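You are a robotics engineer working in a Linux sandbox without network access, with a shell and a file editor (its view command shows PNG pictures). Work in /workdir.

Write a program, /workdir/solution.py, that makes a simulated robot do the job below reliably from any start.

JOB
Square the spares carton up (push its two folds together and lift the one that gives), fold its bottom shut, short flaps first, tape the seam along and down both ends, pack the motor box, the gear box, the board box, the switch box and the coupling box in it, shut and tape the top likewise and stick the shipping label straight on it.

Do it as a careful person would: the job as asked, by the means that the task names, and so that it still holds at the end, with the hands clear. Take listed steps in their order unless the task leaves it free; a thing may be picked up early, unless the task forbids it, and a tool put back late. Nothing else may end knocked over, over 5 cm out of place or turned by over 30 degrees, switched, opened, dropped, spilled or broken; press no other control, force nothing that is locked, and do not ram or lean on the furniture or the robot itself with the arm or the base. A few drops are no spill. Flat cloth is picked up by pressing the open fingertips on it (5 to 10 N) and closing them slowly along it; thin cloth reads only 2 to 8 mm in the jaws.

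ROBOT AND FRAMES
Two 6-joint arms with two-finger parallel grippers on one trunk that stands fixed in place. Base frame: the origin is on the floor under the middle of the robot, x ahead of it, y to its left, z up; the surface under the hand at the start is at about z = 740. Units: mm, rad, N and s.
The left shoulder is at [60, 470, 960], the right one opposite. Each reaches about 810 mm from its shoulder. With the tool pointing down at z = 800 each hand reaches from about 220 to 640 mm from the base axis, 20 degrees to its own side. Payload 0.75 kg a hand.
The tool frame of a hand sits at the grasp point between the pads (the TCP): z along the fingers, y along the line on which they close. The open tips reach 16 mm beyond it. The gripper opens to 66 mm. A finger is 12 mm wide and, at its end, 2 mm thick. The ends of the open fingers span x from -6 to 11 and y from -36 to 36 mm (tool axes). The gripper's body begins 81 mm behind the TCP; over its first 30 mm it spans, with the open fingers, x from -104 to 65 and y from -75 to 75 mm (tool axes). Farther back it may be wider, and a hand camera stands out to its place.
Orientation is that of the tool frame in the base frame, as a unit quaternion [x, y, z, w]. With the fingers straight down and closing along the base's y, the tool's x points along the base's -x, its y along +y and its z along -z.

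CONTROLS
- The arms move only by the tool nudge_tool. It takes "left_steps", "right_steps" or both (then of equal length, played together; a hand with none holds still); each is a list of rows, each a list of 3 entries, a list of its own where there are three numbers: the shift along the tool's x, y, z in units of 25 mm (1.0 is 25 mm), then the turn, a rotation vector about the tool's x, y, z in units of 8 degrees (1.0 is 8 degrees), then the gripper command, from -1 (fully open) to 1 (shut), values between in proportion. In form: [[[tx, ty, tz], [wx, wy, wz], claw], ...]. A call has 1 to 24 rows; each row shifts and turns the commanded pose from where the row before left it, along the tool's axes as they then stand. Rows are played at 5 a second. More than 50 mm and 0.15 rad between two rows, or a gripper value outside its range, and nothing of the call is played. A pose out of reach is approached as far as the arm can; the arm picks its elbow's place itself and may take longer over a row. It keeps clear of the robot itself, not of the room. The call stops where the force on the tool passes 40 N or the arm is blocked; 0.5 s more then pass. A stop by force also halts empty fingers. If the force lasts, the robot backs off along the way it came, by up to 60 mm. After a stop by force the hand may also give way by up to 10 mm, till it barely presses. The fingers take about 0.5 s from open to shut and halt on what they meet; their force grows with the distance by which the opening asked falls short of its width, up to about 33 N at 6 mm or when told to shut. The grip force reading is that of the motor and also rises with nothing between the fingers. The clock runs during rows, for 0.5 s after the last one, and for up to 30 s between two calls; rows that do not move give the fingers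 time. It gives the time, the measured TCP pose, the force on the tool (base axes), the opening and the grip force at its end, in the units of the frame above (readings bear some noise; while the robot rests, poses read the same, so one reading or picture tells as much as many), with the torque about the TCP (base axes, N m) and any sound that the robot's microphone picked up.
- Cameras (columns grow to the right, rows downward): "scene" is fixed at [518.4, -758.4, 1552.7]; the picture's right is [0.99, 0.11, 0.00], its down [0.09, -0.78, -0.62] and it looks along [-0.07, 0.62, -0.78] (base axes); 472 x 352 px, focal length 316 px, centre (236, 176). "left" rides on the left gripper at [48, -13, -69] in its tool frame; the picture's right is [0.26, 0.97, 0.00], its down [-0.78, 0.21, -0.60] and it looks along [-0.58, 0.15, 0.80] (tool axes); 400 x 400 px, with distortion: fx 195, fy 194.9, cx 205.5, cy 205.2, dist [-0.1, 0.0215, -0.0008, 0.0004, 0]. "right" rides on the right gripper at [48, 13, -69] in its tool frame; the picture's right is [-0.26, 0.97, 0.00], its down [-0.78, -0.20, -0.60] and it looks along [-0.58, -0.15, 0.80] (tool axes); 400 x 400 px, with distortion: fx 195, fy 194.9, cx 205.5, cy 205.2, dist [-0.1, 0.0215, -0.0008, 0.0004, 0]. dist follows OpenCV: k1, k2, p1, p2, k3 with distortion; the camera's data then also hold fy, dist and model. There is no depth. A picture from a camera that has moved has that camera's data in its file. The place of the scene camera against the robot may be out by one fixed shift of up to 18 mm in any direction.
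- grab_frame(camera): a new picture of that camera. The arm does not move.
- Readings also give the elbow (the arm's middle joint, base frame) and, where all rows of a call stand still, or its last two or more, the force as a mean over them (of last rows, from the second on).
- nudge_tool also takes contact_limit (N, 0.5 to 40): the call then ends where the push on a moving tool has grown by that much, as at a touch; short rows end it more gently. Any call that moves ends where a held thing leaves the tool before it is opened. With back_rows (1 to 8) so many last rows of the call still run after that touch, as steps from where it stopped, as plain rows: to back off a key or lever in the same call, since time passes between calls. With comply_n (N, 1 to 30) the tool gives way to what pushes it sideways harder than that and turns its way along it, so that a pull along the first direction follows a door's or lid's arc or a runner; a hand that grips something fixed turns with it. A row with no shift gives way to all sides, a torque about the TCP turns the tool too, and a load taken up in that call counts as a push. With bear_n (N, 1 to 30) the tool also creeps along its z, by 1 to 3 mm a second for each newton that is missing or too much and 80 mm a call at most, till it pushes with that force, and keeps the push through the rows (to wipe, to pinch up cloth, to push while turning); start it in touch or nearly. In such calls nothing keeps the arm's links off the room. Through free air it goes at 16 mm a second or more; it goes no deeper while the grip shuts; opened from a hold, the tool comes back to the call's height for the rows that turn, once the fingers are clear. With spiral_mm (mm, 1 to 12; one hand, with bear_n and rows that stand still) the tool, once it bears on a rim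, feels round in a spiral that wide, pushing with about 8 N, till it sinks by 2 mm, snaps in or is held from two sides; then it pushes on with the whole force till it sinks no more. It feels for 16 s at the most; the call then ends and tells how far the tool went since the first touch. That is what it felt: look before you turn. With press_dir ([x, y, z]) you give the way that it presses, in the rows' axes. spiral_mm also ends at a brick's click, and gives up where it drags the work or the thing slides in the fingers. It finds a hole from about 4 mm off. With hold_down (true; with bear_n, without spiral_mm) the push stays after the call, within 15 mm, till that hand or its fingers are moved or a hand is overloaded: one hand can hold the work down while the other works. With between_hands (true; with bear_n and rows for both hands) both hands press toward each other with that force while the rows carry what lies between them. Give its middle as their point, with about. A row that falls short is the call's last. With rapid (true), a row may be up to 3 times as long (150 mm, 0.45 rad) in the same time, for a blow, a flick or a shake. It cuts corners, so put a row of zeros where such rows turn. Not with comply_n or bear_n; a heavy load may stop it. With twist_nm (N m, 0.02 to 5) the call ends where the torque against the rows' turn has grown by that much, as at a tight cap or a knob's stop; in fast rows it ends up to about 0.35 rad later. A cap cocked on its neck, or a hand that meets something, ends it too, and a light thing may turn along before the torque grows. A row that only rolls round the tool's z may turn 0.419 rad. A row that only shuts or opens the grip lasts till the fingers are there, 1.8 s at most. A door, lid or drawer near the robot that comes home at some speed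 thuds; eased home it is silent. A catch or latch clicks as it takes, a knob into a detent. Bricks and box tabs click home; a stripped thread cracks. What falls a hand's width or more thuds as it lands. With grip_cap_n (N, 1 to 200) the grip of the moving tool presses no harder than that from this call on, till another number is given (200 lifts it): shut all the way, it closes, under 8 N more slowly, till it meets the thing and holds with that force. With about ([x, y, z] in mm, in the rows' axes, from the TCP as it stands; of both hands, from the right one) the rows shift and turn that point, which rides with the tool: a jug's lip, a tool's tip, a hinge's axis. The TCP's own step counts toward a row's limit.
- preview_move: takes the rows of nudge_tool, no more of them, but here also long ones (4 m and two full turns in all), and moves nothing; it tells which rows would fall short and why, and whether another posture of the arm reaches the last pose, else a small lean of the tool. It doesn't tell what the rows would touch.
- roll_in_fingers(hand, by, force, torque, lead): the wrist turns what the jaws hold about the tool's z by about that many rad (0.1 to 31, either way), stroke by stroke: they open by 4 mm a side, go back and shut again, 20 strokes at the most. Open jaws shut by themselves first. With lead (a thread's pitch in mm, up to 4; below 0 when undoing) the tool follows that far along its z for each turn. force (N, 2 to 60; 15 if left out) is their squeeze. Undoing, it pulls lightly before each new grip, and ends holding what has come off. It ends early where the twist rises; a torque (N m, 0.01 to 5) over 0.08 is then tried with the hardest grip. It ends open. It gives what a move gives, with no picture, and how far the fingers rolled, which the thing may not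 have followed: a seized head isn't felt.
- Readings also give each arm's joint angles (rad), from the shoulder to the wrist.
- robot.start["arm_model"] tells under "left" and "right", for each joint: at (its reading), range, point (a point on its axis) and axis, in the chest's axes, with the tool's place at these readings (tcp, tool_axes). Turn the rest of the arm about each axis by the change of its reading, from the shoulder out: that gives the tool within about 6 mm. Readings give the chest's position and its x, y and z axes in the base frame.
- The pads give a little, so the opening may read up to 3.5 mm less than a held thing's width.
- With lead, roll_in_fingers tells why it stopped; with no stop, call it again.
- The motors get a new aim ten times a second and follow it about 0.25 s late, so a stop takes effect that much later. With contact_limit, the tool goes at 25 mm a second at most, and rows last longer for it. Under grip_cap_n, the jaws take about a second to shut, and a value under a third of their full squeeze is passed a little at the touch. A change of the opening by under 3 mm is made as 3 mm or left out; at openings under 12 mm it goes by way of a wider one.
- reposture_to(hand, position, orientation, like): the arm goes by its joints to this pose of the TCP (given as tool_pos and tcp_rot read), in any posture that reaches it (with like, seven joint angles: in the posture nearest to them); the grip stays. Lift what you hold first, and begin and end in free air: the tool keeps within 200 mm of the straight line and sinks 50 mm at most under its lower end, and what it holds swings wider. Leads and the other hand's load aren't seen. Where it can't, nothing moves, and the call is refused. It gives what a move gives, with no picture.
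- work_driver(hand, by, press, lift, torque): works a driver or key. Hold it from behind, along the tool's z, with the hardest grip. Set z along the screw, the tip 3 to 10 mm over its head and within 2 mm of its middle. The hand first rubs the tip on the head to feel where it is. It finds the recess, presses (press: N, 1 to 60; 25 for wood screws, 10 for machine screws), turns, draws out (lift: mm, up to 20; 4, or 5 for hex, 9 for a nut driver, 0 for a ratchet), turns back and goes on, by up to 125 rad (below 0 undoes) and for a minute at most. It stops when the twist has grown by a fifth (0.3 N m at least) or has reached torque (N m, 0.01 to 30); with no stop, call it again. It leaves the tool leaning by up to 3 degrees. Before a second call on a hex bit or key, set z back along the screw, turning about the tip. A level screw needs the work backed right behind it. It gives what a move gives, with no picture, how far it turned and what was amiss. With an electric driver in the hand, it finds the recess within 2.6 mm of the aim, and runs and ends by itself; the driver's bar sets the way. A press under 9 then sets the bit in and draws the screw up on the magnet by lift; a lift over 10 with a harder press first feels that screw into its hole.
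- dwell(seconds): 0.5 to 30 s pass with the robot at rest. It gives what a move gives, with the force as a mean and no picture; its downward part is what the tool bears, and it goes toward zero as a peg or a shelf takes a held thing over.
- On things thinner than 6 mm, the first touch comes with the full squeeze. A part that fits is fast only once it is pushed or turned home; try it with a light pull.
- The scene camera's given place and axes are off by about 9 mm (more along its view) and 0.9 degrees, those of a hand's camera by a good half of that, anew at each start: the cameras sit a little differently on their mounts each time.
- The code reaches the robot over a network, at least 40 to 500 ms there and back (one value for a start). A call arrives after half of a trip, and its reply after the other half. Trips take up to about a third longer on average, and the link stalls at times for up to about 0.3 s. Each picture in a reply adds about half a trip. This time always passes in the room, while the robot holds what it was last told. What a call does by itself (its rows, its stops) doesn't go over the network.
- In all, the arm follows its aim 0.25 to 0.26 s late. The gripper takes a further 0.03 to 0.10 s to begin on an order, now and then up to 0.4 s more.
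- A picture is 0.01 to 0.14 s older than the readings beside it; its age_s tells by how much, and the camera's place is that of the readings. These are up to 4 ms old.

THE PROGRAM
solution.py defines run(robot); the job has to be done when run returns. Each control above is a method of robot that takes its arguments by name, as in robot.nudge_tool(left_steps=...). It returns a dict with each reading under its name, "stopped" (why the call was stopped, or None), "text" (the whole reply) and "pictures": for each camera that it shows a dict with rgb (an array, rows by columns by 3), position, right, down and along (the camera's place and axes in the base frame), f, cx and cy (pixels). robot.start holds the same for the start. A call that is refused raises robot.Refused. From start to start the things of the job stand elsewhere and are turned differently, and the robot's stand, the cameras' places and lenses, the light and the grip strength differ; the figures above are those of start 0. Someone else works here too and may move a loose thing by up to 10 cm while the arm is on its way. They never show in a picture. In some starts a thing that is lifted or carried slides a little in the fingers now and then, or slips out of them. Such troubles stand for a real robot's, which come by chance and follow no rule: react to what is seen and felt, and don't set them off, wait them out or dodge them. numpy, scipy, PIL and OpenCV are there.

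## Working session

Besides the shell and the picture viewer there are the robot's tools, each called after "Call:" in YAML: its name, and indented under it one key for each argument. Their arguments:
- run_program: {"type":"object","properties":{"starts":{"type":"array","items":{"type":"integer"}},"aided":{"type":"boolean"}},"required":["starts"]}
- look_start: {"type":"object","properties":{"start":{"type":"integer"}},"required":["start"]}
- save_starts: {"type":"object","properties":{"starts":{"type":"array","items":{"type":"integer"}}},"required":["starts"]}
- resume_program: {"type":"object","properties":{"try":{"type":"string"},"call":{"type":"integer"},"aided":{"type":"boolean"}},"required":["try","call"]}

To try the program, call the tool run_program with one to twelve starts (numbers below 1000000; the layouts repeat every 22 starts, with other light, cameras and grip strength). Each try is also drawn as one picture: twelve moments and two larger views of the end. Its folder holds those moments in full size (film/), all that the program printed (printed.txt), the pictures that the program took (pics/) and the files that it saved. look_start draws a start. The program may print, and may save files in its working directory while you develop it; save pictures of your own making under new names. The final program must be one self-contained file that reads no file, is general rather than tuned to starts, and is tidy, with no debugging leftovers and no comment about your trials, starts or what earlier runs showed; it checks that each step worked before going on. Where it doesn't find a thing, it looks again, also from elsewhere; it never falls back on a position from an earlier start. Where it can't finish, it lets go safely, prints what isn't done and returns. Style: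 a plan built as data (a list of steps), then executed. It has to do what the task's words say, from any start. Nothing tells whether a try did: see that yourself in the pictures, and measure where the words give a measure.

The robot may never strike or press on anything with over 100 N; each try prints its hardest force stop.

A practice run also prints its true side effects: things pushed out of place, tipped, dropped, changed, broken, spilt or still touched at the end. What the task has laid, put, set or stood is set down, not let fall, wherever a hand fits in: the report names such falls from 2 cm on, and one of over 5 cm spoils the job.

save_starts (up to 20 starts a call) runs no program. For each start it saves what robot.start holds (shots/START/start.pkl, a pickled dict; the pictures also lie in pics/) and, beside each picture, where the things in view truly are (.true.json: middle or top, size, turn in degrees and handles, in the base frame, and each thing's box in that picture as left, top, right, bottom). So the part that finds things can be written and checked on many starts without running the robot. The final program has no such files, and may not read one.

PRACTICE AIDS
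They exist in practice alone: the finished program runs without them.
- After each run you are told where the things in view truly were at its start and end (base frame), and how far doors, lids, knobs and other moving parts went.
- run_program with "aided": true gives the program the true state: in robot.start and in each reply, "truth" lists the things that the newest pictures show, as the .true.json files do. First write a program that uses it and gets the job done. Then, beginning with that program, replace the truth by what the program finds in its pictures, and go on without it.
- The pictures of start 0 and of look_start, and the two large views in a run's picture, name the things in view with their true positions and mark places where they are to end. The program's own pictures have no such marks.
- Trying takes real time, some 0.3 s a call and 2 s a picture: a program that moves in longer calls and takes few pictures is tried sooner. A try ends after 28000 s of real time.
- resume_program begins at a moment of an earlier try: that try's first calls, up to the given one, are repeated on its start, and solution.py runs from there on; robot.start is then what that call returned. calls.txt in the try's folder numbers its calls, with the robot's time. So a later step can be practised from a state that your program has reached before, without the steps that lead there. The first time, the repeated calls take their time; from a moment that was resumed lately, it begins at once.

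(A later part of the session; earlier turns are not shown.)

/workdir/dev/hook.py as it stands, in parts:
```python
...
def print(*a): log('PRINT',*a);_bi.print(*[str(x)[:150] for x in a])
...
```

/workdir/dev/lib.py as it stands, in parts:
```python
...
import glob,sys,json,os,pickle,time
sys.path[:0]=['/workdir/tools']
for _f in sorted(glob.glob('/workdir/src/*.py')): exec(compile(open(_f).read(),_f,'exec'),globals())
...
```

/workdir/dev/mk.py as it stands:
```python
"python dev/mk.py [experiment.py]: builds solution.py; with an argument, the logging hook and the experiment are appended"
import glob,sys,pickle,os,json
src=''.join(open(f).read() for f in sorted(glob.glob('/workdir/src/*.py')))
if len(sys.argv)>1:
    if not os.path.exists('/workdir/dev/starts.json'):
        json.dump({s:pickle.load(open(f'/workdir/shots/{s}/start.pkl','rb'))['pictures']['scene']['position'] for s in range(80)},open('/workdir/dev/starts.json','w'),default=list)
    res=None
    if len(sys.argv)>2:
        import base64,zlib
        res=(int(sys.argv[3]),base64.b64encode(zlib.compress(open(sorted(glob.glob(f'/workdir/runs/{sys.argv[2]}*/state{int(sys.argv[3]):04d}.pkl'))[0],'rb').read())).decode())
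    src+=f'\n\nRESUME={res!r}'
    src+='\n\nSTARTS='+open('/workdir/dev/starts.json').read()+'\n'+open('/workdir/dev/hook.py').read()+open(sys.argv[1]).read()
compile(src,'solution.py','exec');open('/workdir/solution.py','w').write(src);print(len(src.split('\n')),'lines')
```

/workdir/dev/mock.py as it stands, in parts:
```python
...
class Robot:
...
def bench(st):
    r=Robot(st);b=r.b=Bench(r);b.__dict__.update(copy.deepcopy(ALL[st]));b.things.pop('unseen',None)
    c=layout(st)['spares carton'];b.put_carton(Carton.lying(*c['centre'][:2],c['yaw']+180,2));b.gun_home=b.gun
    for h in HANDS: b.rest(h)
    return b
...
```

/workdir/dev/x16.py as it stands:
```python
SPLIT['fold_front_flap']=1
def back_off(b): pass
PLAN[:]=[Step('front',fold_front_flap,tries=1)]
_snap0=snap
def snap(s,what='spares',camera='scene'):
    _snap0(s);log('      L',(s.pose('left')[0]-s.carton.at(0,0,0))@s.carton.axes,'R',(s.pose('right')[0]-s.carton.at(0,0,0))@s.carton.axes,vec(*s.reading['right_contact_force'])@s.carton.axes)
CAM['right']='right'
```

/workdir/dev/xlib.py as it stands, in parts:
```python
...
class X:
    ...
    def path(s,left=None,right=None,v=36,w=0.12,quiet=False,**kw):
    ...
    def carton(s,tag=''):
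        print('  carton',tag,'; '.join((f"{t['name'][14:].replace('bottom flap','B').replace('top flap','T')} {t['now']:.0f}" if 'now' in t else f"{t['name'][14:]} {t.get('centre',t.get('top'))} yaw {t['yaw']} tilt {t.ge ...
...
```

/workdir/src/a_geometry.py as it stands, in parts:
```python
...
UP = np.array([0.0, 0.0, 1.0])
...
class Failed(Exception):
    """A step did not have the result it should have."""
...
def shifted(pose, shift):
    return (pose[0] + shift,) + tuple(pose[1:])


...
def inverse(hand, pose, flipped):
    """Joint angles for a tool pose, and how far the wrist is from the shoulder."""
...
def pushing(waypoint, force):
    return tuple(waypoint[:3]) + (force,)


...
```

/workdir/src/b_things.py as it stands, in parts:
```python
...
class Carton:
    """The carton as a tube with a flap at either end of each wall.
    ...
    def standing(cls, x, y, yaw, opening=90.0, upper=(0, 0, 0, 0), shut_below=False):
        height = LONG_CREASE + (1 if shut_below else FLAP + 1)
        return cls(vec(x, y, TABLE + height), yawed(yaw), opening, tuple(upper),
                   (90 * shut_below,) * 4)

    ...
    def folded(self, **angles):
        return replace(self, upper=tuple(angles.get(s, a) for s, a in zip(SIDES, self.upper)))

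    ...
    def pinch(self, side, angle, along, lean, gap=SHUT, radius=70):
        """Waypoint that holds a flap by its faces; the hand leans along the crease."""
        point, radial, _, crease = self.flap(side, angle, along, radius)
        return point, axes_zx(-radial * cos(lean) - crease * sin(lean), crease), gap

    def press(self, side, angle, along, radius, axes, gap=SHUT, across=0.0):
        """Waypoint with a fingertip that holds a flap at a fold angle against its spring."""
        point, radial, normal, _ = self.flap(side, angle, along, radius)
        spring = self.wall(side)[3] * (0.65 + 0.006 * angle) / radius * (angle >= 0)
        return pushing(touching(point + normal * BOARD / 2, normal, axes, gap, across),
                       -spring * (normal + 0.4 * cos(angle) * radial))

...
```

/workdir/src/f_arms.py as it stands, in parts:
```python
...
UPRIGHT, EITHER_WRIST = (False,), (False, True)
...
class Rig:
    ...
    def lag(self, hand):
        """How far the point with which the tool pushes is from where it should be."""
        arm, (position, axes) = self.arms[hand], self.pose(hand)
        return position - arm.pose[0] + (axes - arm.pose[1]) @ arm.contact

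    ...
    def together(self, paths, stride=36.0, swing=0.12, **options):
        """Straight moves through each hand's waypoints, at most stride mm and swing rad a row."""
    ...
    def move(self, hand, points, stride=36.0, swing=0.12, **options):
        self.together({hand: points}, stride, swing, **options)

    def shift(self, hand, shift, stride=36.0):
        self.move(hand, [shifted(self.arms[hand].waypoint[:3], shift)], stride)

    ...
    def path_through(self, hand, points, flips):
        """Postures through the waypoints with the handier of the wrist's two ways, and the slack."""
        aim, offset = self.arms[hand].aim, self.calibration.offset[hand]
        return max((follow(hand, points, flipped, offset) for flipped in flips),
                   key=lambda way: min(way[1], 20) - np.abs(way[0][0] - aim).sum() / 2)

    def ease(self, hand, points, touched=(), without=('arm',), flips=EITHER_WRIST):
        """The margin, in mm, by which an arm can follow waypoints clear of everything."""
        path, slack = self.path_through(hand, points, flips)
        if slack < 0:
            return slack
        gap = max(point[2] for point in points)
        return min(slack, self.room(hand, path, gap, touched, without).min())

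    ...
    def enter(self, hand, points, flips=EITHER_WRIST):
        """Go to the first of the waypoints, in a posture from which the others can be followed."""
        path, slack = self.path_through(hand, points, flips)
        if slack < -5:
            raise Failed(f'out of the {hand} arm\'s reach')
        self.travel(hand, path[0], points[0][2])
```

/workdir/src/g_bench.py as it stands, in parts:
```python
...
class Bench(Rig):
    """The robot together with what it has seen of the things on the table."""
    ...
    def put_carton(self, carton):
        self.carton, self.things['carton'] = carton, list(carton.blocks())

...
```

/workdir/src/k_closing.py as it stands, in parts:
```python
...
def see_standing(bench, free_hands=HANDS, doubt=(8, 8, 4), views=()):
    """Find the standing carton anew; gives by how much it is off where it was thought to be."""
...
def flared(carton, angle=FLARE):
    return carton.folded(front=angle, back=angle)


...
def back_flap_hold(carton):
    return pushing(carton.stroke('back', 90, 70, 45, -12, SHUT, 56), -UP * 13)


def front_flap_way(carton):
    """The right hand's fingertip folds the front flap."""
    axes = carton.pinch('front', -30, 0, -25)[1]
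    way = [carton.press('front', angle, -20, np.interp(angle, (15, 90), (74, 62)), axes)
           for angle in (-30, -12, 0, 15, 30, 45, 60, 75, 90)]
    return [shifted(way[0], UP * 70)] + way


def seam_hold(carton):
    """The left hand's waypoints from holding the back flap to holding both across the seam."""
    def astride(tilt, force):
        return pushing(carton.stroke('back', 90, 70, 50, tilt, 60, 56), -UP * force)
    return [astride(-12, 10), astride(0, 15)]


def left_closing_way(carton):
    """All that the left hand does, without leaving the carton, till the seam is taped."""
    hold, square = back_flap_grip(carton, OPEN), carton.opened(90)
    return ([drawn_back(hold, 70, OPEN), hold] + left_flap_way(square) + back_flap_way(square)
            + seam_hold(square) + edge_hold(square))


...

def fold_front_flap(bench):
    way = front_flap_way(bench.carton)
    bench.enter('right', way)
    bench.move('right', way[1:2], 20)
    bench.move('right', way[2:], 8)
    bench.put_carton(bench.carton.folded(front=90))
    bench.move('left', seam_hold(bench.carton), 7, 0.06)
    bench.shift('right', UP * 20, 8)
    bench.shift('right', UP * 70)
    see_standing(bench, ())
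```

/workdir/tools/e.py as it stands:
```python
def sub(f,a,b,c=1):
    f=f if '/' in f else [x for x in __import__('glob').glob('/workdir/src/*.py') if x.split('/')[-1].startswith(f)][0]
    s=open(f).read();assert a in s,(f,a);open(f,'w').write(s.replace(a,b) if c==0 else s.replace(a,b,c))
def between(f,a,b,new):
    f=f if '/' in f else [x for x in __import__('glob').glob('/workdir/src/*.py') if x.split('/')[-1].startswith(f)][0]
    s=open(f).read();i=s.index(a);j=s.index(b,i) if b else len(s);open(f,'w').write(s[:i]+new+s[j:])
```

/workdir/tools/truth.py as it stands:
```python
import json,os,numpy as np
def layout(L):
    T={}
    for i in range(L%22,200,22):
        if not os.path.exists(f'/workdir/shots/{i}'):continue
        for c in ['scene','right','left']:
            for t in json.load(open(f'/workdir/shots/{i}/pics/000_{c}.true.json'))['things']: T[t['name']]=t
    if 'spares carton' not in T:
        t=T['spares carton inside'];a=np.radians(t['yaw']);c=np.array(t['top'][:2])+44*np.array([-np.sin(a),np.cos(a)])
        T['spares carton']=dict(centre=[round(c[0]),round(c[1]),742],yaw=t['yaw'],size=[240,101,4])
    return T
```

```bash
cd /workdir; cat src/l_taping.py
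```

```text
# ------------------------------------------------------------ steps: taping

GUN_MASS, GUN_HANDLE_WIDTH, GUN_GAP = 0.33, 22.0, 54.0
GUN_TAKEN, GUN_CARRIED = vec(-48, 0, -3, 35, 0), vec(-51, 0, -3.5, 51.5, 0)
HOVER = 14.0


@dataclass
class Stretch:
    """A part of the tape's way: the stations in the air before it, and those on the card.

    A station is the roller's middle along the seam and above it, and the gun's slope.
    The roller may be off the card's plane by leeway; the tape is heard to rip as it sticks.
    """
    approach: list
    stations: list
    normal: tuple = (0, 0, 1)
    force: float = 6.0
    leeway: float = 4.0
    rips: int = 2


FAR_END = Stretch([(-170, 62, 70), (-160, -10, 84)], [(-136, -46, 86), (-136, -4, 86)],
                  (-1, 0, 0), 6.0, 14)
SEAM = [Stretch([(-150, 30, 80)], [(-112, 12, 76), (-50, 12, 76)]),
        Stretch([], [(-56, 12, 76), (10, 12, 74)]),
        Stretch([], [(4, 12, 74), (70, 12, 72)]),
        Stretch([], [(64, 12, 72), (116, 12, 70)])]
NEAR_END = Stretch([(150, 22, 44), (154, -6, 24)], [(136, -16, 20), (136, -46, 20)],
                   (1, 0, 0), 4.5, 10)
CUT = [(152, 10, 36), (110, 70, 52), (50, 80, 58)]
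STRETCHES = [FAR_END, *SEAM, NEAR_END]
TAPING = [station for part in STRETCHES for station in part.approach + part.stations] + CUT


def tool_on_gun(grip):
    """The tool's pose in the gun's frame; grip is its place on the handle, its lean and its skew."""
    lean, skew = grip[3:]
    axes = yawed(skew) @ axes_zy(vec(sin(lean), 0, -cos(lean)), vec(0, -1, 0))
    return grip[:3] + vec(0, HANDLE[0, 1], 0), axes


def gun_way(carton, grip, stations, shift=(0, 0, 0)):
    """Waypoints that lead the gun's roller through the stations, shifted along the carton's axes."""
    (left, front, _), way = carton.axes.T, []
    for along, above, slope in stations:
        axes = np.column_stack([-left * cos(slope) - UP * sin(slope),
                                UP * cos(slope) - left * sin(slope), front])
        pose = carton.at(*vec(along, 0, above) + shift) - axes @ ROLLER, axes
        way.append(compose(pose, tool_on_gun(grip)) + (SHUT,))
    return way


def hold_gun(arm, grip):
    origin, axes = invert(tool_on_gun(grip))
    balls = np.column_stack([origin + GUN_BALLS[:, :3] @ axes.T, GUN_BALLS[:, 3]])
    arm.hold(balls, GUN_MASS, origin + axes @ ROLL, origin + axes @ ROLLER)


def edge_hold(carton):
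    """The left hand's waypoints to hold the carton down beside the gun's way."""
    toward = heading(carton.yaw + 150, 32)
    axes = axes_zx(toward, cross(toward, UP))
    point = touching(carton.at(84, -68, 0), UP, axes, SHUT)
    return [shifted(point, UP * 35), pushing(point, -UP * 7)]


def on_lying_gun(place, grip, gap, rise):
    """Waypoints from above the lying gun down to a grip on it."""
    point = compose(gun_lying(*place), tool_on_gun(grip)) + (gap,)
    return [shifted(point, UP * rise), point]


def see_lying_gun(bench):
    """Find the gun anew with the right hand's camera; gives by how much it is off."""
    before = bench.gun
    views = [bench.look('right')]
    match = locate(lambda v: gun_red_parts(gun_lying(*v)), before, (6, 6, 3),
                   [Sight.of(views[0], 'red')])
    place = match.values if match.good(0.6, 40) else None
    for height in (260, 380):
        if place is None:
            views += [bench.peek(vec(*before[:2], TABLE), height, 'right'), bench.look('scene')]
            place = find_gun(views, cells_near(bench.things['gun'], 200))
    if place is None:
        raise Failed('the tape gun is not to be seen')
    place[2] = before[2] + (place[2] - before[2] + 180) % 360 - 180
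    bench.put_gun(place)
    return norm((place - before) * (1, 1, 2)) + 100 * (len(views) > 1)


def see_held_gun(bench):
    """Find how the gun sits in the fingers."""
    if abs(bench.gap('right') + 1 - GUN_HANDLE_WIDTH) > 5:
        raise Slipped('the tape gun is gone from the fingers')
    view, tool = bench.look('right'), bench.pose('right')
    view.hidden = view.border
    for spread in vec(4, 2, 3, 4, 2), vec(15, 3, 6, 10, 3):
        match = locate(lambda grip: gun_red_parts(compose(tool, invert(tool_on_gun(grip)))),
                       bench.gun_grip, spread, [Sight.of(view, 'red')])
        if match.good(0.45, 90):
            bench.gun_grip = match.values
            break
    hold_gun(bench.arms['right'], bench.gun_grip)


def take_gun(bench):
    """Grip the handle from the side; the gun then droops till its handle rests against the hand."""
    for _ in range(3):
        bench.enter('right', on_lying_gun(bench.gun, GUN_TAKEN, GUN_GAP, 90), UPRIGHT)
        if see_lying_gun(bench) < 25:
            break
    if norm((bench.gun - bench.gun_home) * (1, 1, 2)) > 30:
        bench.gun_home = bench.gun
    bench.move('right', on_lying_gun(bench.gun, GUN_TAKEN, GUN_GAP, 40), 10)
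    bench.settle('right')
    bench.grip('right', SHUT)
    if abs(bench.gap('right') + 1 - GUN_HANDLE_WIDTH) > 4.5:
        raise Failed('the fingers did not close on the gun\'s handle')
    bench.gun_grip, bench.gun_aside, bench.things['gun'] = GUN_CARRIED, 0.0, []
    bench.move('right', [pushing(on_lying_gun(bench.gun, GUN_TAKEN, SHUT, 40)[0], UP * 3)], 5)
    hold_gun(bench.arms['right'], GUN_CARRIED)
    bench.move('right', on_lying_gun(bench.gun, GUN_CARRIED, SHUT, 110)[:1], 10, 0.06)
    see_held_gun(bench)


def roll_tape(bench, stretch):
    """Press the roller on and roll it along; where no tape is heard, try beside that line."""
    carton, normal, before = bench.carton, vec(*stretch.normal), bench.heard.count('rip')

    def lead(stations, aside, height, stride, force=0.0):
        shift = vec(0, bench.gun_aside + aside, 0) + normal * height
        for steeper in (0, 3, 6, 9):
            way = gun_way(carton, bench.gun_grip, [(a, b, c + steeper) for a, b, c in stations], shift)
            if not way or bench.path_through('right', way, UPRIGHT)[1] > 0:
                break
        bench.move('right', [pushing(point, carton.axes @ normal * -force) for point in way],
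                   stride, 0.06)

    height, first, last = 0.0, stretch.stations[:1], stretch.stations[-1:]
    lead(stretch.approach, 0, 0, 14)
    for aside in (0, -9, 9, -18, 18):
        see_held_gun(bench)
        lead(first, aside, height + HOVER, 14)
        bench.settle('right')
        for _ in range(4):
            lead(first, aside, height, 4, stretch.force)
            error = bench.lag('right') @ carton.axes @ normal
            if abs(error) < stretch.leeway:
                break
            height += error
            if abs(height) > 28:
                raise Failed('the roller does not meet the carton where it should')
        lead(stretch.stations[1:], aside, height, 4, stretch.force)
        caught = bench.lag('right')[2] > 15
        lead(last, aside, height + HOVER, 6)
        if not caught and bench.heard.count('rip') - before >= stretch.rips:
            bench.gun_aside += aside
            return
    raise Failed('the tape does not stick')


def tape_far_end(bench):
    bench.enter('right', gun_way(bench.carton, bench.gun_grip, TAPING), UPRIGHT)
    roll_tape(bench, FAR_END)


def tape_seam(bench):
    """Once the tape holds the flaps, the left hand moves out of the gun's way."""
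    roll_tape(bench, SEAM[0])
    bench.shift('left', UP * 25, 8)
    way = edge_hold(bench.carton)
    bench.move('left', way[:1], 20, 0.1)
    bench.move('left', way[1:], 8)
    for stretch in SEAM[1:]:
        roll_tape(bench, stretch)


def tape_near_end(bench):
    roll_tape(bench, NEAR_END)
    cut_tape(bench)


def cut_tape(bench):
    bench.move('right', gun_way(bench.carton, bench.gun_grip, CUT), 12, 0.06)
    bench.shift('left', UP * 40, 10)


def return_gun(bench):
    """The gun lands on its nose and settles flat as the hand comes down."""
    arm = bench.arms['right']
    bench.rest('left')
    see_held_gun(bench)
    landing = vec(*bench.gun_grip[:3], GUN_TAKEN[3], bench.gun_grip[4])
    above, down = on_lying_gun(bench.gun_home, landing, SHUT, 70)
    bench.enter('right', on_lying_gun(bench.gun_home, bench.gun_grip, SHUT, 100)[:1] + [above, down],
                UPRIGHT)
    bench.move('right', [above], 10, 0.06)
    bench.settle('right')
    bench.move('right', [pushing(down, -UP * 4)], 5)
    arm.hold(NOTHING)
    bench.move('right', [down], 4)
    bench.grip('right', GUN_GAP)
    bench.put_gun(bench.gun_home)
    bench.move('right', on_lying_gun(bench.gun, GUN_TAKEN, GUN_GAP, 90)[:1], 15)
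    see_lying_gun(bench)


def tape_shown(view, carton, stretch):
    """At each station: 1 if the seam is more orange than the card beside it, else -1; 0 if hidden."""
    normal, shown = vec(*stretch.normal), []
    if (view.pose[0] - carton.at(*vec(LENGTH / 2, 0, 0) * normal)) @ carton.axes @ normal < 40:
        return np.zeros(3)
    for along, above, _ in np.linspace(*stretch.stations, 3):
        point = vec(along, 0, above) - 12 * normal
        point = np.clip(point, (-124, 0, -40), (124, 0, -10)) if normal[0] else point * (0.95, 0, 0)
        pixels = view.project(np.array([carton.at(*point + (0, aside, 0))
                                        for aside in (-8, 8, -52, 52)]))
        orange = view.sample(view.red - view.blue, pixels)
        in_sight = not view.sample(view.hidden, pixels, 1).any()
        shown.append(in_sight * np.sign(orange[:2].mean() - orange[2:].mean() - 0.12))
    return vec(*shown)


def bare_stretches(bench):
    """Look at the carton from beyond either end; gives the stretches where tape is missing."""
    carton, views, votes = bench.carton, [bench.look('scene')], np.zeros((len(STRETCHES), 3))

    def nudge(values):
        return replace(carton, centre=carton.centre + values[:3], axes=yawed(carton.yaw + values[3]))

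    for hand, sign in zip(HANDS, (1, -1)):
        end = carton.at(sign * LENGTH / 2, 0, 0)
        toward = unit(sign * carton.axes[:, 0] + unit((SHOULDER[hand] - end) * (1, 1, 0)))
        views.append(bench.peek(end, 130, hand, toward, 200))
        bench.rest(hand)
    for view in views:
        match = locate(lambda v: corners(nudge(v).blocks()), np.zeros(4), (7, 7, 5, 2),
                       [bench.sight_of(view, 'carton', 'brown')])
        votes += [tape_shown(bench.calibration.place(view), nudge(match.values), stretch)
                  for stretch in STRETCHES]
    return [stretch for stretch, vote in zip(STRETCHES, votes) if vote.min() < 0]


def mend_tape(bench):
    """Where a part of the tape is missing, a second strip is run over the first."""
    see_standing(bench)
    bare = bare_stretches(bench)
    if bare:
        take_gun(bench)
        way = edge_hold(bench.carton)
        bench.enter('left', way)
        bench.move('left', way[1:], 8)
        bench.enter('right', gun_way(bench.carton, bench.gun_grip, TAPING), UPRIGHT)
        for stretch in STRETCHES:
            roll_tape(bench, replace(stretch, rips=int(stretch in bare)))
        cut_tape(bench)
        return_gun(bench)
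        raise Failed('a second strip of tape was needed')
```

```bash
cd /workdir; cat > /tmp/ed1.py <<'EOF'
import sys;sys.path.insert(0,'/workdir/tools')
from e import *
between('k_','def front_flap_way','def seam_hold','''def front_flap_way(carton):
    """The right hand's fingertip folds the front flap; at the end it feels that the flap is there."""
    axes = carton.pinch('front', -30, 0, -25)[1]
    way = [carton.press('front', angle, 18, np.interp(angle, (30, 90), (75, 62)), axes)
           for angle in (-30, -12, 0, 15, 30, 45, 60, 75, 90)]
    return [shifted(way[0], UP * 70)] + way + [pushing(way[-1], -UP * 11)]


''')
between('k_','def fold_front_flap',None,'''def fold_front_flap(bench):
    """The left hand pulls against the right one's push, lest the carton sway and slide away."""
    for pull in (4.5, 6.5, 6.5):
        way, hold = front_flap_way(bench.carton), back_flap_hold(bench.carton)
        pulls = [pushing(hold, hold[3] + bench.carton.axes[:, 1] * pull * share)
                 for share in (0.4, 0.8, 1, 1, 0.9, 0.6, 0.3, 0, 0)]
        bench.enter('right', way)
        bench.move('right', way[1:2], 20)
        bench.together({'left': pulls, 'right': way[2:]}, 8)
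        if bench.lag('right')[2] > -11:
            break
        bench.shift('right', UP * 150, 20)
        see_standing(bench, (), (15, 15, 8))
    else:
        raise Failed('the front flap does not fold')
    bench.put_carton(bench.carton.folded(front=90))
    bench.move('right', way[-2:-1], 8)
    bench.move('left', seam_hold(bench.carton), 7, 0.06)
    bench.shift('right', UP * 20, 8)
    bench.shift('right', UP * 70)
    see_standing(bench, ())
''')
EOF
python /tmp/ed1.py; cat > /tmp/c1.py <<'EOF'
import sys;sys.path.insert(0,'/workdir/dev')
import mock,lib
from mock import *
for site,sb in (((445,-194,129),False),((458,-205,123),True),((432,-203,127),False),((470,-170,135),False)):
    c=flared(Carton.standing(*site,shut_below=sb))
    way=front_flap_way(c)
    R=Robot(0);b=R.b=Bench(R);b.things.pop('unseen')
    lw=left_closing_way(c);ql,sl=b.path_through('left',lw,EITHER_WRIST)
    fl=ql[0][4]<0
    out=[]
    for lp in [back_flap_hold(c)]+seam_hold(c):
        b.arms['left'].aim=inverse('left',lp,fl)[0];b.arms['left'].gap=lp[2]
        out.append((round(b.ease('right',way,(),('table',))),round(b.ease('right',way[-1:],(),('table',)))))
    print(site,b.path_through('right',way,EITHER_WRIST)[1],out)
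EOF
python /tmp/c1.py; python dev/mk.py dev/x16.py 105_start19 270
```

```text
(445, -194, 129) 143.1652314757009 [(65, 65), (35, 37), (36, 36)]
(458, -205, 123) 99.20125079097804 [(65, 65), (35, 37), (36, 36)]
(432, -203, 127) 137.09750554522367 [(65, 65), (35, 37), (36, 36)]
(470, -170, 135) 142.87631102335018 [(65, 65), (35, 37), (36, 36)]
3040 lines
```

Call:
resume_program:
  try: "105_start19"
  call: 270
  aided: true

```text
start 19: the program ran to its end; ended at 482 s after 45 calls; force stops 0; side effects: sc carton back bottom is still touched; sc carton front bottom is still touched; picture: runs/107_start19/film.png
truly, at the start (base frame, mm): spares carton middle [345.0, -236.0, 742.0], turned -78.0 degrees; motor box middle [358.0, -41.0, 763.0], turned -172.0 degrees; spares carton inside top [301.0, -246.0, 828.0], turned -78.0 degrees; gear box middle [357.0, 41.0, 756.0], turned 163.0 degrees; board box middle [602.0, -54.0, 751.0], turned -10.0 degrees; switch box middle [373.0, 163.0, 753.0], turned 165.0 degrees; coupling box middle [475.0, 55.0, 755.0], turned 8.0 degrees; shipping label middle [590.0, 90.0, 815.0], turned -74.0 degrees; spares carton back wall middle [380.0, -403.0, 752.0], turned to 178.0 degrees (shut 90.0, open 0.0); spares carton left wall middle [338.0, -202.0, 749.0], turned to 2.0 degrees (shut 90.0, open 0.0); spares carton front bottom flap middle [253.0, -256.0, 742.0], turned to 0.0 degrees (shut 90.0, open 0.0); spares carton back bottom flap middle [289.0, -422.0, 752.0], turned to 0.0 degrees (shut 90.0, open 0.0); spares carton left bottom flap middle [250.0, -221.0, 749.0], turned to 0.0 degrees (shut 90.0, open 0.0); spares carton right wall middle [388.0, -437.0, 745.0], turned to 2.0 degrees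 (shut 90.0, open 0.0); spares carton front top flap middle [437.0, -217.0, 742.0], turned to 0.0 degrees (shut 90.0, open 0.0); spares carton right bottom flap middle [300.0, -456.0, 745.0], turned to -0.0 degrees (shut 90.0, open 0.0)
truly, at the end (base frame, mm): spares carton middle [352.0, -249.0, 876.0], turned -54.0 degrees; spares carton inside top [422.0, -198.0, 921.0], turned -54.0 degrees; shipping label middle [590.0, 90.0, 815.0], turned -74.0 degrees; spares carton left bottom flap middle [377.0, -137.0, 923.0], turned to 90.0 degrees (shut 90.0, open 0.0); spares carton left wall middle [353.0, -101.0, 876.0], turned to 88.4 degrees (shut 90.0, open 0.0); spares carton front bottom flap middle [387.0, -224.0, 927.0], turned to 90.3 degrees (shut 90.0, open 0.0); spares carton back bottom flap middle [461.0, -176.0, 927.0], turned to 90.3 degrees (shut 90.0, open 0.0); spares carton back wall middle [496.0, -151.0, 876.0], turned to 91.6 degrees (shut 90.0, open 0.0); spares carton right bottom flap middle [470.0, -263.0, 923.0], turned to 90.0 degrees (shut 90.0, open 0.0); spares carton front top flap middle [351.0, -250.0, 783.0], turned to -1.9 degrees (shut 90.0, open 0.0); spares carton right wall middle [495.0, -299.0, 876.0], turned to 88.4 degrees (shut 90.0, open 0.0); spares carton right top flap middle [495.0, -299.0, 787.0], turned to -0.0 degrees (shut 90.0, open 0.0); label feeder middle [615.0, 97.0, 777.0], turned -74.0 degrees
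truly, parts that move: spares carton back wall turns from 90 (shut) to 0 (open) degrees: 178 at the start, 91.5 to 178 on the way, 91.6 at the end; spares carton left wall turns from 90 (shut) to 0 (open) degrees: 2 at the start, 2 to 88.5 on the way, 88.4 at the end; spares carton front bottom flap turns from 90 (shut) to 0 (open) degrees: 0 at the start, -6.5 to 90.3 on the way, 90.3 at the end; spares carton back bottom flap turns from 90 (shut) to 0 (open) degrees: 0 at the start, 0 to 90.3 on the way, 90.3 at the end; spares carton left bottom flap turns from 90 (shut) to 0 (open) degrees: 0 at the start, 0 to 90 on the way, 90 at the end; spares carton right wall turns from 90 (shut) to 0 (open) degrees: 2 at the start, 2 to 88.5 on the way, 88.4 at the end; spares carton front top flap turns from 90 (shut) to 0 (open) degrees: 0 at the start, -4.8 to 0 on the way, -1.9 at the end; spares carton right bottom flap turns from 90 (shut) to 0 (open) degrees: -0 at the start, -0 to 90 on the way, 90 at the end
done
```

```bash
cd /workdir; cat runs/107_start19/log.txt | grep -v "^      L" | cut -c1-200; grep -n "label\|STOP" runs/105_start13/log.txt | cut -c1-220 | tail -22
```

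```text
START 19
resumed; lags [array([-9.9, -1.1, -2.4]), array([ 2.3, -2.5, -0.1])]
== front () call 270 t458
#272 t462 fold_front_flap:2235 | r lag(1,-3,-1) r0 g0.0 F(0,0,0) est(1,3,0) rd4
    snap 273:  [354, -248, 877] y-54.0 t90; backB 90; backT 3; backW 92; frontB -6; frontT -3; leftB 90; leftW 88; rightB 90; rightW 88
#275 t463 fold_front_flap:2236 | l lag(-13,-4,-1) r2 g0.0 F(-1,-1,-13) est(4,-6,-14) rd21 | r lag(2,-2,-1) r0 g0.0 F(0,0,0) est(0,2,-3) rd7
    snap 276:  [351, -244, 880] y-54.0 t90; backB 90; backT 3; backW 92; frontB -6; frontT -3; leftB 90; leftW 88; rightB 90; rightW 88
#278 t465 fold_front_flap:2236 | l lag(-14,-4,-1) r2 g0.0 F(-3,-2,-13) est(3,-8,-15) rd22 | r lag(3,-3,-1) r0 g0.0 F(2,1,-1) est(2,4,-3) rd8
    snap 279:  [350, -244, 880] y-54.0 t90; backB 90; backT 3; backW 92; frontB -2; frontT -3; leftB 90; leftW 88; rightB 90; rightW 88
#281 t466 fold_front_flap:2236 | l lag(-14,-4,-1) r2 g0.0 F(-4,-3,-13) est(2,-8,-15) rd21 | r lag(2,-4,-2) r0 g0.0 F(2,1,-1) est(3,4,-3) rd11
    snap 282:  [351, -244, 880] y-54.0 t90; backB 90; backT 3; backW 92; frontB 13; frontT -3; leftB 90; leftW 88; rightB 90; rightW 88
#284 t468 fold_front_flap:2236 | l lag(-10,-1,-1) r2 g0.0 F(-4,-3,-13) est(1,-8,-15) rd20 | r lag(2,-4,-3) r1 g0.0 F(1,1,-2) est(2,4,-3) rd12
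    snap 285:  [354, -242, 880] y-54.0 t90; backB 90; backT 5; backW 92; frontB 26; frontT -5; leftB 90; leftW 88; rightB 90; rightW 88
#287 t469 fold_front_flap:2236 | l lag(-11,-2,-2) r2 g0.0 F(-3,-2,-13) est(1,-7,-15) rd21 | r lag(3,-2,1) r0 g0.0 F(1,1,-3) est(2,3,-4) rd10
    snap 288:  [354, -243, 880] y-54.0 t90; backB 90; backW 92; frontB 42; frontT -5; leftB 90; leftW 88; rightB 90; rightW 88
#290 t471 fold_front_flap:2236 | l lag(-11,-2,-1) r2 g0.0 F(-2,-2,-13) est(2,-6,-15) rd22 | r lag(6,-1,4) r1 g0.0 F(1,1,-3) est(0,1,-5) rd8
    snap 291:  [353, -243, 880] y-54.0 t90; backB 90; backW 92; frontB 58; frontT -4; leftB 90; leftW 88; rightB 90; rightW 88
#293 t472 fold_front_flap:2236 | l lag(-12,-3,-1) r1 g0.0 F(-1,-1,-13) est(3,-5,-15) rd12 | r lag(4,-2,0) r0 g0.0 F(1,0,-4) est(1,2,-5) rd10
    snap 294:  [353, -243, 880] y-54.0 t90; backB 90; backW 92; frontB 76; frontT -4; leftB 90; leftW 88; rightB 90; rightW 88
#296 t474 fold_front_flap:2236 | l lag(-13,-3,-1) r2 g0.0 F(0,0,-13) est(6,-6,-15) rd12 | r lag(4,-2,1) r1 g0.0 F(0,0,-5) est(0,1,-6) rd13
    snap 297:  [352, -244, 880] y-54.0 t90; backB 90; backW 92; frontB 90; frontT -4; leftB 90; leftW 88; rightB 90; rightW 88
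#299 t475 fold_front_flap:2236 | l lag(-12,-2,-3) r2 g0.0 F(0,0,-13) est(6,-6,-15) rd13 | r lag(8,-6,-2) r1 g0.0 F(0,0,-11) est(-1,3,-12) rd20
    snap 300:  [354, -247, 876] y-54.0 t90; backB 90; backW 92; frontB 90; frontT -4; leftB 90; leftW 88; rightB 90; rightW 88
#302 t476 fold_front_flap:2244 | r lag(8,-6,-2) r1 g0.0 F(0,0,-5) est(-1,3,-6) rd10
    snap 303:  [354, -247, 876] y-54.0 t90; backB 90; backW 92; frontB 90; frontT -4; leftB 90; leftW 88; rightB 90; rightW 88
#305 t478 fold_front_flap:2245 | l lag(2,6,-3) r1 g60.0 F(0,0,-10) est(4,-9,-11) rd14
    snap 306:  [354, -247, 876] y-54.0 t90; backB 90; backW 92; frontB 90; frontT -4; leftB 90; leftW 88; rightB 90; rightW 88
#307 t479 fold_front_flap:2245 | l lag(-1,3,-3) r1 g60.2 F(0,0,-15) est(4,-7,-15) rd26
    snap 308:  [354, -247, 876] y-54.0 t90; backB 90; backW 92; frontB 90; frontT -3; leftB 90; leftW 88; rightB 90; rightW 88
#309 t480 fold_front_flap:2246 | r lag(1,-2,-1) r0 g0.0 F(0,0,0) est(1,2,-1) rd4
    snap 310:  [352, -249, 876] y-54.0 t90; backB 90; backW 92; frontB 90; frontT -2; leftB 90; leftW 88; rightB 90; rightW 88
#312 t482 fold_front_flap:2247 | r lag(1,-1,-1) r0 g0.0 F(0,0,0) est(0,0,-2) rd4
    snap 313:  [352, -249, 876] y-54.0 t90; backB 90; backW 92; frontB 90; frontT -2; leftB 90; leftW 88; rightB 90; rightW 88
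  #315 see [ 428.5 -195.   125.7   90. ] -> [ 429.4 -196.2  126.4   90. ] front [ 359.3 -247.9  877.5] | truth  [352, -249, 876] y-54.0 t90; backB 90; backW 92; frontB 90; frontT -2; leftB 90; leftW 8
   cpu 1 site [ 432.  -203.1  127.1]
MARK 315
PRINT done
637:#746 t1505 lay_label:2736 | r lag(4,1,-1) r0 g0.0 F(0,0,0) est(0,0,3) rd8
639:  #754 label [ 472.1 -150.1  304.2] -> [ 380.6 -119.1  373.2] truth [379.0, -120.0, 845.0] 194.0 [843.0, 847.0]
643:== press the label down () call 755 t1519
644:#757 t1530 press_label:2751 | r lag(2,0,-2) r1 g0.0 F(0,0,0) est(0,0,4) rd6
645:#758 t1536 press_label:2751 | r lag(0,0,-7) r1 g0.0 F(0,0,-4) est(1,2,3) rd3
646:#759 t1542 press_label:2751 | r lag(-2,-5,-15) r2 g0.0 F(0,0,-9) est(0,2,2) rd4
647:#760 t1547 press_label:2751 | r lag(3,1,2) r0 g0.0 F(0,0,0) est(1,2,1) rd11
648:#761 t1553 press_label:2751 | r lag(4,3,0) r0 g0.0 F(0,0,0) est(0,0,3) rd13
649:#762 t1559 press_label:2751 | r lag(3,0,-2) r1 g0.0 F(0,0,-4) est(0,1,0) rd9
650:#763 t1565 press_label:2751 | r lag(1,-1,-3) r1 g0.0 F(0,0,-4) est(2,3,-1) rd4
651:#764 t1568 press_label:2751 | r lag(3,2,0) r1 g0.0 F(0,0,0) est(1,2,4) rd6
652:PRINT trouble in "press the label down": the label does not show on the carton
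653:#773 t1588 press_label:2751 | r lag(3,0,0) r1 g0.0 F(0,0,0) est(2,4,3) rd7
654:#774 t1594 press_label:2751 | r lag(1,-2,-6) r1 g0.0 F(0,0,-4) est(2,4,1) rd6
655:#775 t1599 press_label:2751 | r lag(-2,-4,-13) r2 g0.0 F(0,0,-9) est(2,4,1) rd4
656:#776 t1605 press_label:2751 | r lag(4,1,2) r0 g0.0 F(0,0,0) est(1,2,2) rd10
657:#777 t1611 press_label:2751 | r lag(4,2,1) r0 g0.0 F(0,0,0) est(2,2,2) rd12
658:#778 t1617 press_label:2751 | r lag(2,-1,-2) r1 g0.0 F(0,0,-4) est(2,3,-1) rd9
659:#779 t1622 press_label:2751 | r lag(3,1,-2) r1 g0.0 F(0,0,-4) est(2,3,1) rd6
660:#780 t1626 press_label:2751 | r lag(4,2,2) r0 g0.0 F(0,0,0) est(2,3,3) rd7
661:PRINT trouble in "press the label down": the label does not show on the carton
665:PRINT not done: press the label down
```

```bash
cd /workdir; for r in 105_start21 105_start4; do grep -n "square_carton\|stand_carton\|trouble in \"square" runs/$r/log.txt | cut -c1-230 | head -14; grep -A1 "square_carton:19[0-9][0-9] | l.*" runs/$r/log.txt | grep see | cut -c1-250; done; grep -h "fold_back_flap:2200.*-13)" runs/10[45]_*/log.txt | cut -c1-100; sed -n 615,636p runs/105_start13/log.txt | cut -c1-200
```

```text
136:#211 t376 square_carton:1937 | l lag(0,5,-5) r0 g0.0 F(0,0,0) est(0,0,0) rd21
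137:#212 t378 square_carton:1938 | l lag(3,3,-3) r0 g0.0 F(0,0,0) est(-1,1,1) rd16
139:#216 t390 pinch_flap:1945 stand_carton:1955 | l lag(-1,-2,-2) r0 g66.0 F(0,0,0) est(3,-5,0) rd10
141:PRINT trouble in "square the carton and stand it up": the fingers did not get the flap
145:PRINT trouble in "square the carton and stand it up": the carton does not show where or as it should be
148:PRINT trouble in "square the carton and stand it up": the carton does not show where or as it should be
151:PRINT trouble in "square the carton and stand it up": the carton does not show where or as it should be
154:PRINT trouble in "square the carton and stand it up": the carton does not show where or as it should be
157:PRINT trouble in "square the carton and stand it up": the carton does not show where or as it should be
  #213 see [ 445.8 -231.2   92.7   90. ] -> [ 448.2 -146.    93.   103.4] front [ 448.2 -146.   742. ] | truth backW 94; rightW 86
145:#224 t357 square_carton:1937 | l lag(-1,-3,1) r0 g0.0 F(0,0,0) est(0,1,0) rd14
146:#225 t359 square_carton:1938 | l lag(1,0,-3) r0 g0.0 F(0,0,0) est(0,0,2) rd14
148:PRINT trouble in "square the carton and stand it up": the carton does not show where or as it should be
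160:#251 t402 square_carton:1937 | l lag(-2,-2,0) r0 g0.0 F(0,0,0) est(-1,2,0) rd15
161:#252 t403 square_carton:1938 | l lag(-1,-1,-1) r0 g0.0 F(0,0,0) est(0,0,0) rd14
163:#256 t414 pinch_flap:1945 stand_carton:1955 | l lag(-3,-1,-1) r0 g65.9 F(0,0,0) est(4,-6,-1) rd9
165:#258 t416 stand_carton:1956 | r lag(1,-1,1) r0 g0.0 F(0,0,0) est(1,1,0) rd14
166:#259 t417 stand_carton:1957 | r lag(1,0,0) r0 g0.0 F(0,0,0) est(0,0,1) rd13
167:#261 t425 stand_carton:1959 | l lag(1,1,-1) r0 g2.4 F(0,0,0) est(1,-1,0) rd17
168:#262 t426 stand_carton:1959 | l lag(2,3,0) r1 g2.6 F(0,0,0) est(1,-2,0) rd17
169:#263 t427 stand_carton:1960 | l lag(4,1,7) r1 g2.6 F(0,0,-2) est(-1,0,-3) rd15
  #231 see FAILED guess [ 428.8 -213.6   96.8   90. ] | truth  [415, -142, 797] y-82.0 t19; backW 95; leftW 85; rightW 85
  #253 see [483.5 -89.3  88.5  90. ] -> [482.3 -83.7  88.5  91. ] front [482.3 -83.7 742. ] | truth  [475, -78, 742] y-90.0 t0; backW 90; leftW 90; rightW 90
#333 t732 fold_back_flap:2200 | l lag(-10,-4,-5) r2 g0.0 F(0,0,-13) est(3,-2,-12) rd22
#267 t513 fold_back_flap:2200 | l lag(-2,-3,-3) r1 g0.0 F(0,0,-13) est(3,-4,-10) rd24
#558 t1028 fold_back_flap:2200 | l lag(-3,0,0) r1 g0.0 F(0,0,-13) est(3,-5,-14) rd17
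#272 t569 fold_back_flap:2200 | l lag(-9,-4,0) r1 g0.0 F(0,0,-13) est(4,-4,-13) rd25
#600 t1213 fold_back_flap:2200 | l lag(-4,0,1) r1 g0.0 F(0,0,-13) est(5,-7,-15) rd19
#251 t466 fold_back_flap:2200 | l lag(-5,-1,-1) r1 g0.0 F(0,0,-13) est(3,-4,-13) rd19
#266 t456 fold_back_flap:2200 | l lag(-10,-2,-3) r1 g0.0 F(0,0,-13) est(4,-4,-14) rd24
#327 t537 fold_back_flap:2200 | l lag(-10,-4,0) r1 g0.0 F(0,0,-13) est(4,-4,-14) rd25
#630 t1016 fold_back_flap:2200 | l lag(-6,0,1) r1 g0.0 F(0,0,-13) est(4,-6,-16) rd17
#316 t586 fold_back_flap:2200 | l lag(-8,-3,-1) r1 g0.0 F(0,0,-13) est(3,-2,-13) rd24
#710 t1423 settle:1173 peel_label:2710 | l lag(1,0,2) r0 g33.8 F(0,0,0) est(-1,1,1) rd4
#711 t1426 peel_label:2711 | l lag(2,2,3) r0 g33.8 F(0,0,0) est(-4,3,1) rd12
#712 t1428 settle:1173 peel_label:2712 | l lag(1,2,0) r0 g33.8 F(0,0,0) est(-1,0,0) rd13
#713 t1429 settle:1173 peel_label:2712 | l lag(0,0,0) r0 g33.8 F(0,0,0) est(-5,4,1) rd13
#714 t1430 grip:1161 peel_label:2713 | l lag(1,0,8) r1 g0.2 F(0,0,0) est(-4,3,-2) rd6
#715 t1435 peel_label:2714 | l lag(-1,0,0) r0 g0.0 F(0,0,0) est(4,-3,0) rd13
#716 STOP ['reposture:1129', 'travel:1246', 'enter:1255'] refused: it found no way there; nothing moved [-5.9  9.1  4. ]
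PRINT trouble in "lay the label on": refused: it found no way there; nothing moved
  #719 see [ 459.  -207.5  124.    90. ] -> [ 459.  -207.3  124.2   90. ] front [ 387.  -256.2  791.5] | truth  [526, -156, 792] y-56.0 t90; backT 90; backW 92; frontT 90; leftT 90; rightT 90; rightW 
PRINT trouble in "lay the label on": there is no label on the feeder
  #727 see [ 459.  -207.3  124.2   90. ] -> [ 459.  -207.3  124.2   90. ] front [ 387.  -256.2  791.5] | truth backT 90; backW 92; frontT 90; leftT 90; rightT 90; rightW 88
   plan_label 14 (Pinch(hand='left', roll=1, lean=-40, pitch=40), array([ 472.1, -150.1,  304.2]))
#732 t1464 settle:1173 peel_label:2710 | l lag(1,-1,1) r0 g34.0 F(0,0,0) est(0,0,0) rd16
#733 t1467 peel_label:2711 | l lag(1,0,0) r0 g34.0 F(0,0,0) est(0,0,0) rd17
#734 t1469 grip:1161 peel_label:2713 | l lag(1,0,-1) r0 g0.0 F(0,0,0) est(0,0,0) rd16
#735 t1474 peel_label:2714 | l lag(0,0,-4) r0 g0.0 F(0,0,0) est(-1,1,1) rd15
#739 t1481 settle:1173 lay_label:2730 | l lag(1,1,-2) r0 g0.0 F(0,0,0) est(0,-1,-1) rd3
#740 t1483 settle:1173 lay_label:2730 | l lag(0,-1,0) r0 g0.0 F(0,0,0) est(-1,1,0) rd5
#741 t1486 lay_label:2732 | l lag(0,0,0) r0 g0.0 F(0,0,0) est(-1,1,-1) rd19
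#743 t1495 lay_label:2734 | r lag(3,0,0) r1 g0.0 F(0,0,0) est(1,2,2) rd6
#744 t1499 lay_label:2734 | r lag(3,0,2) r1 g0.0 F(0,0,-9) est(4,4,-9) rd22
#745 t1503 lay_label:2735 | l lag(-1,-1,-2) r0 g16.0 F(0,0,0) est(0,0,0) rd17
```

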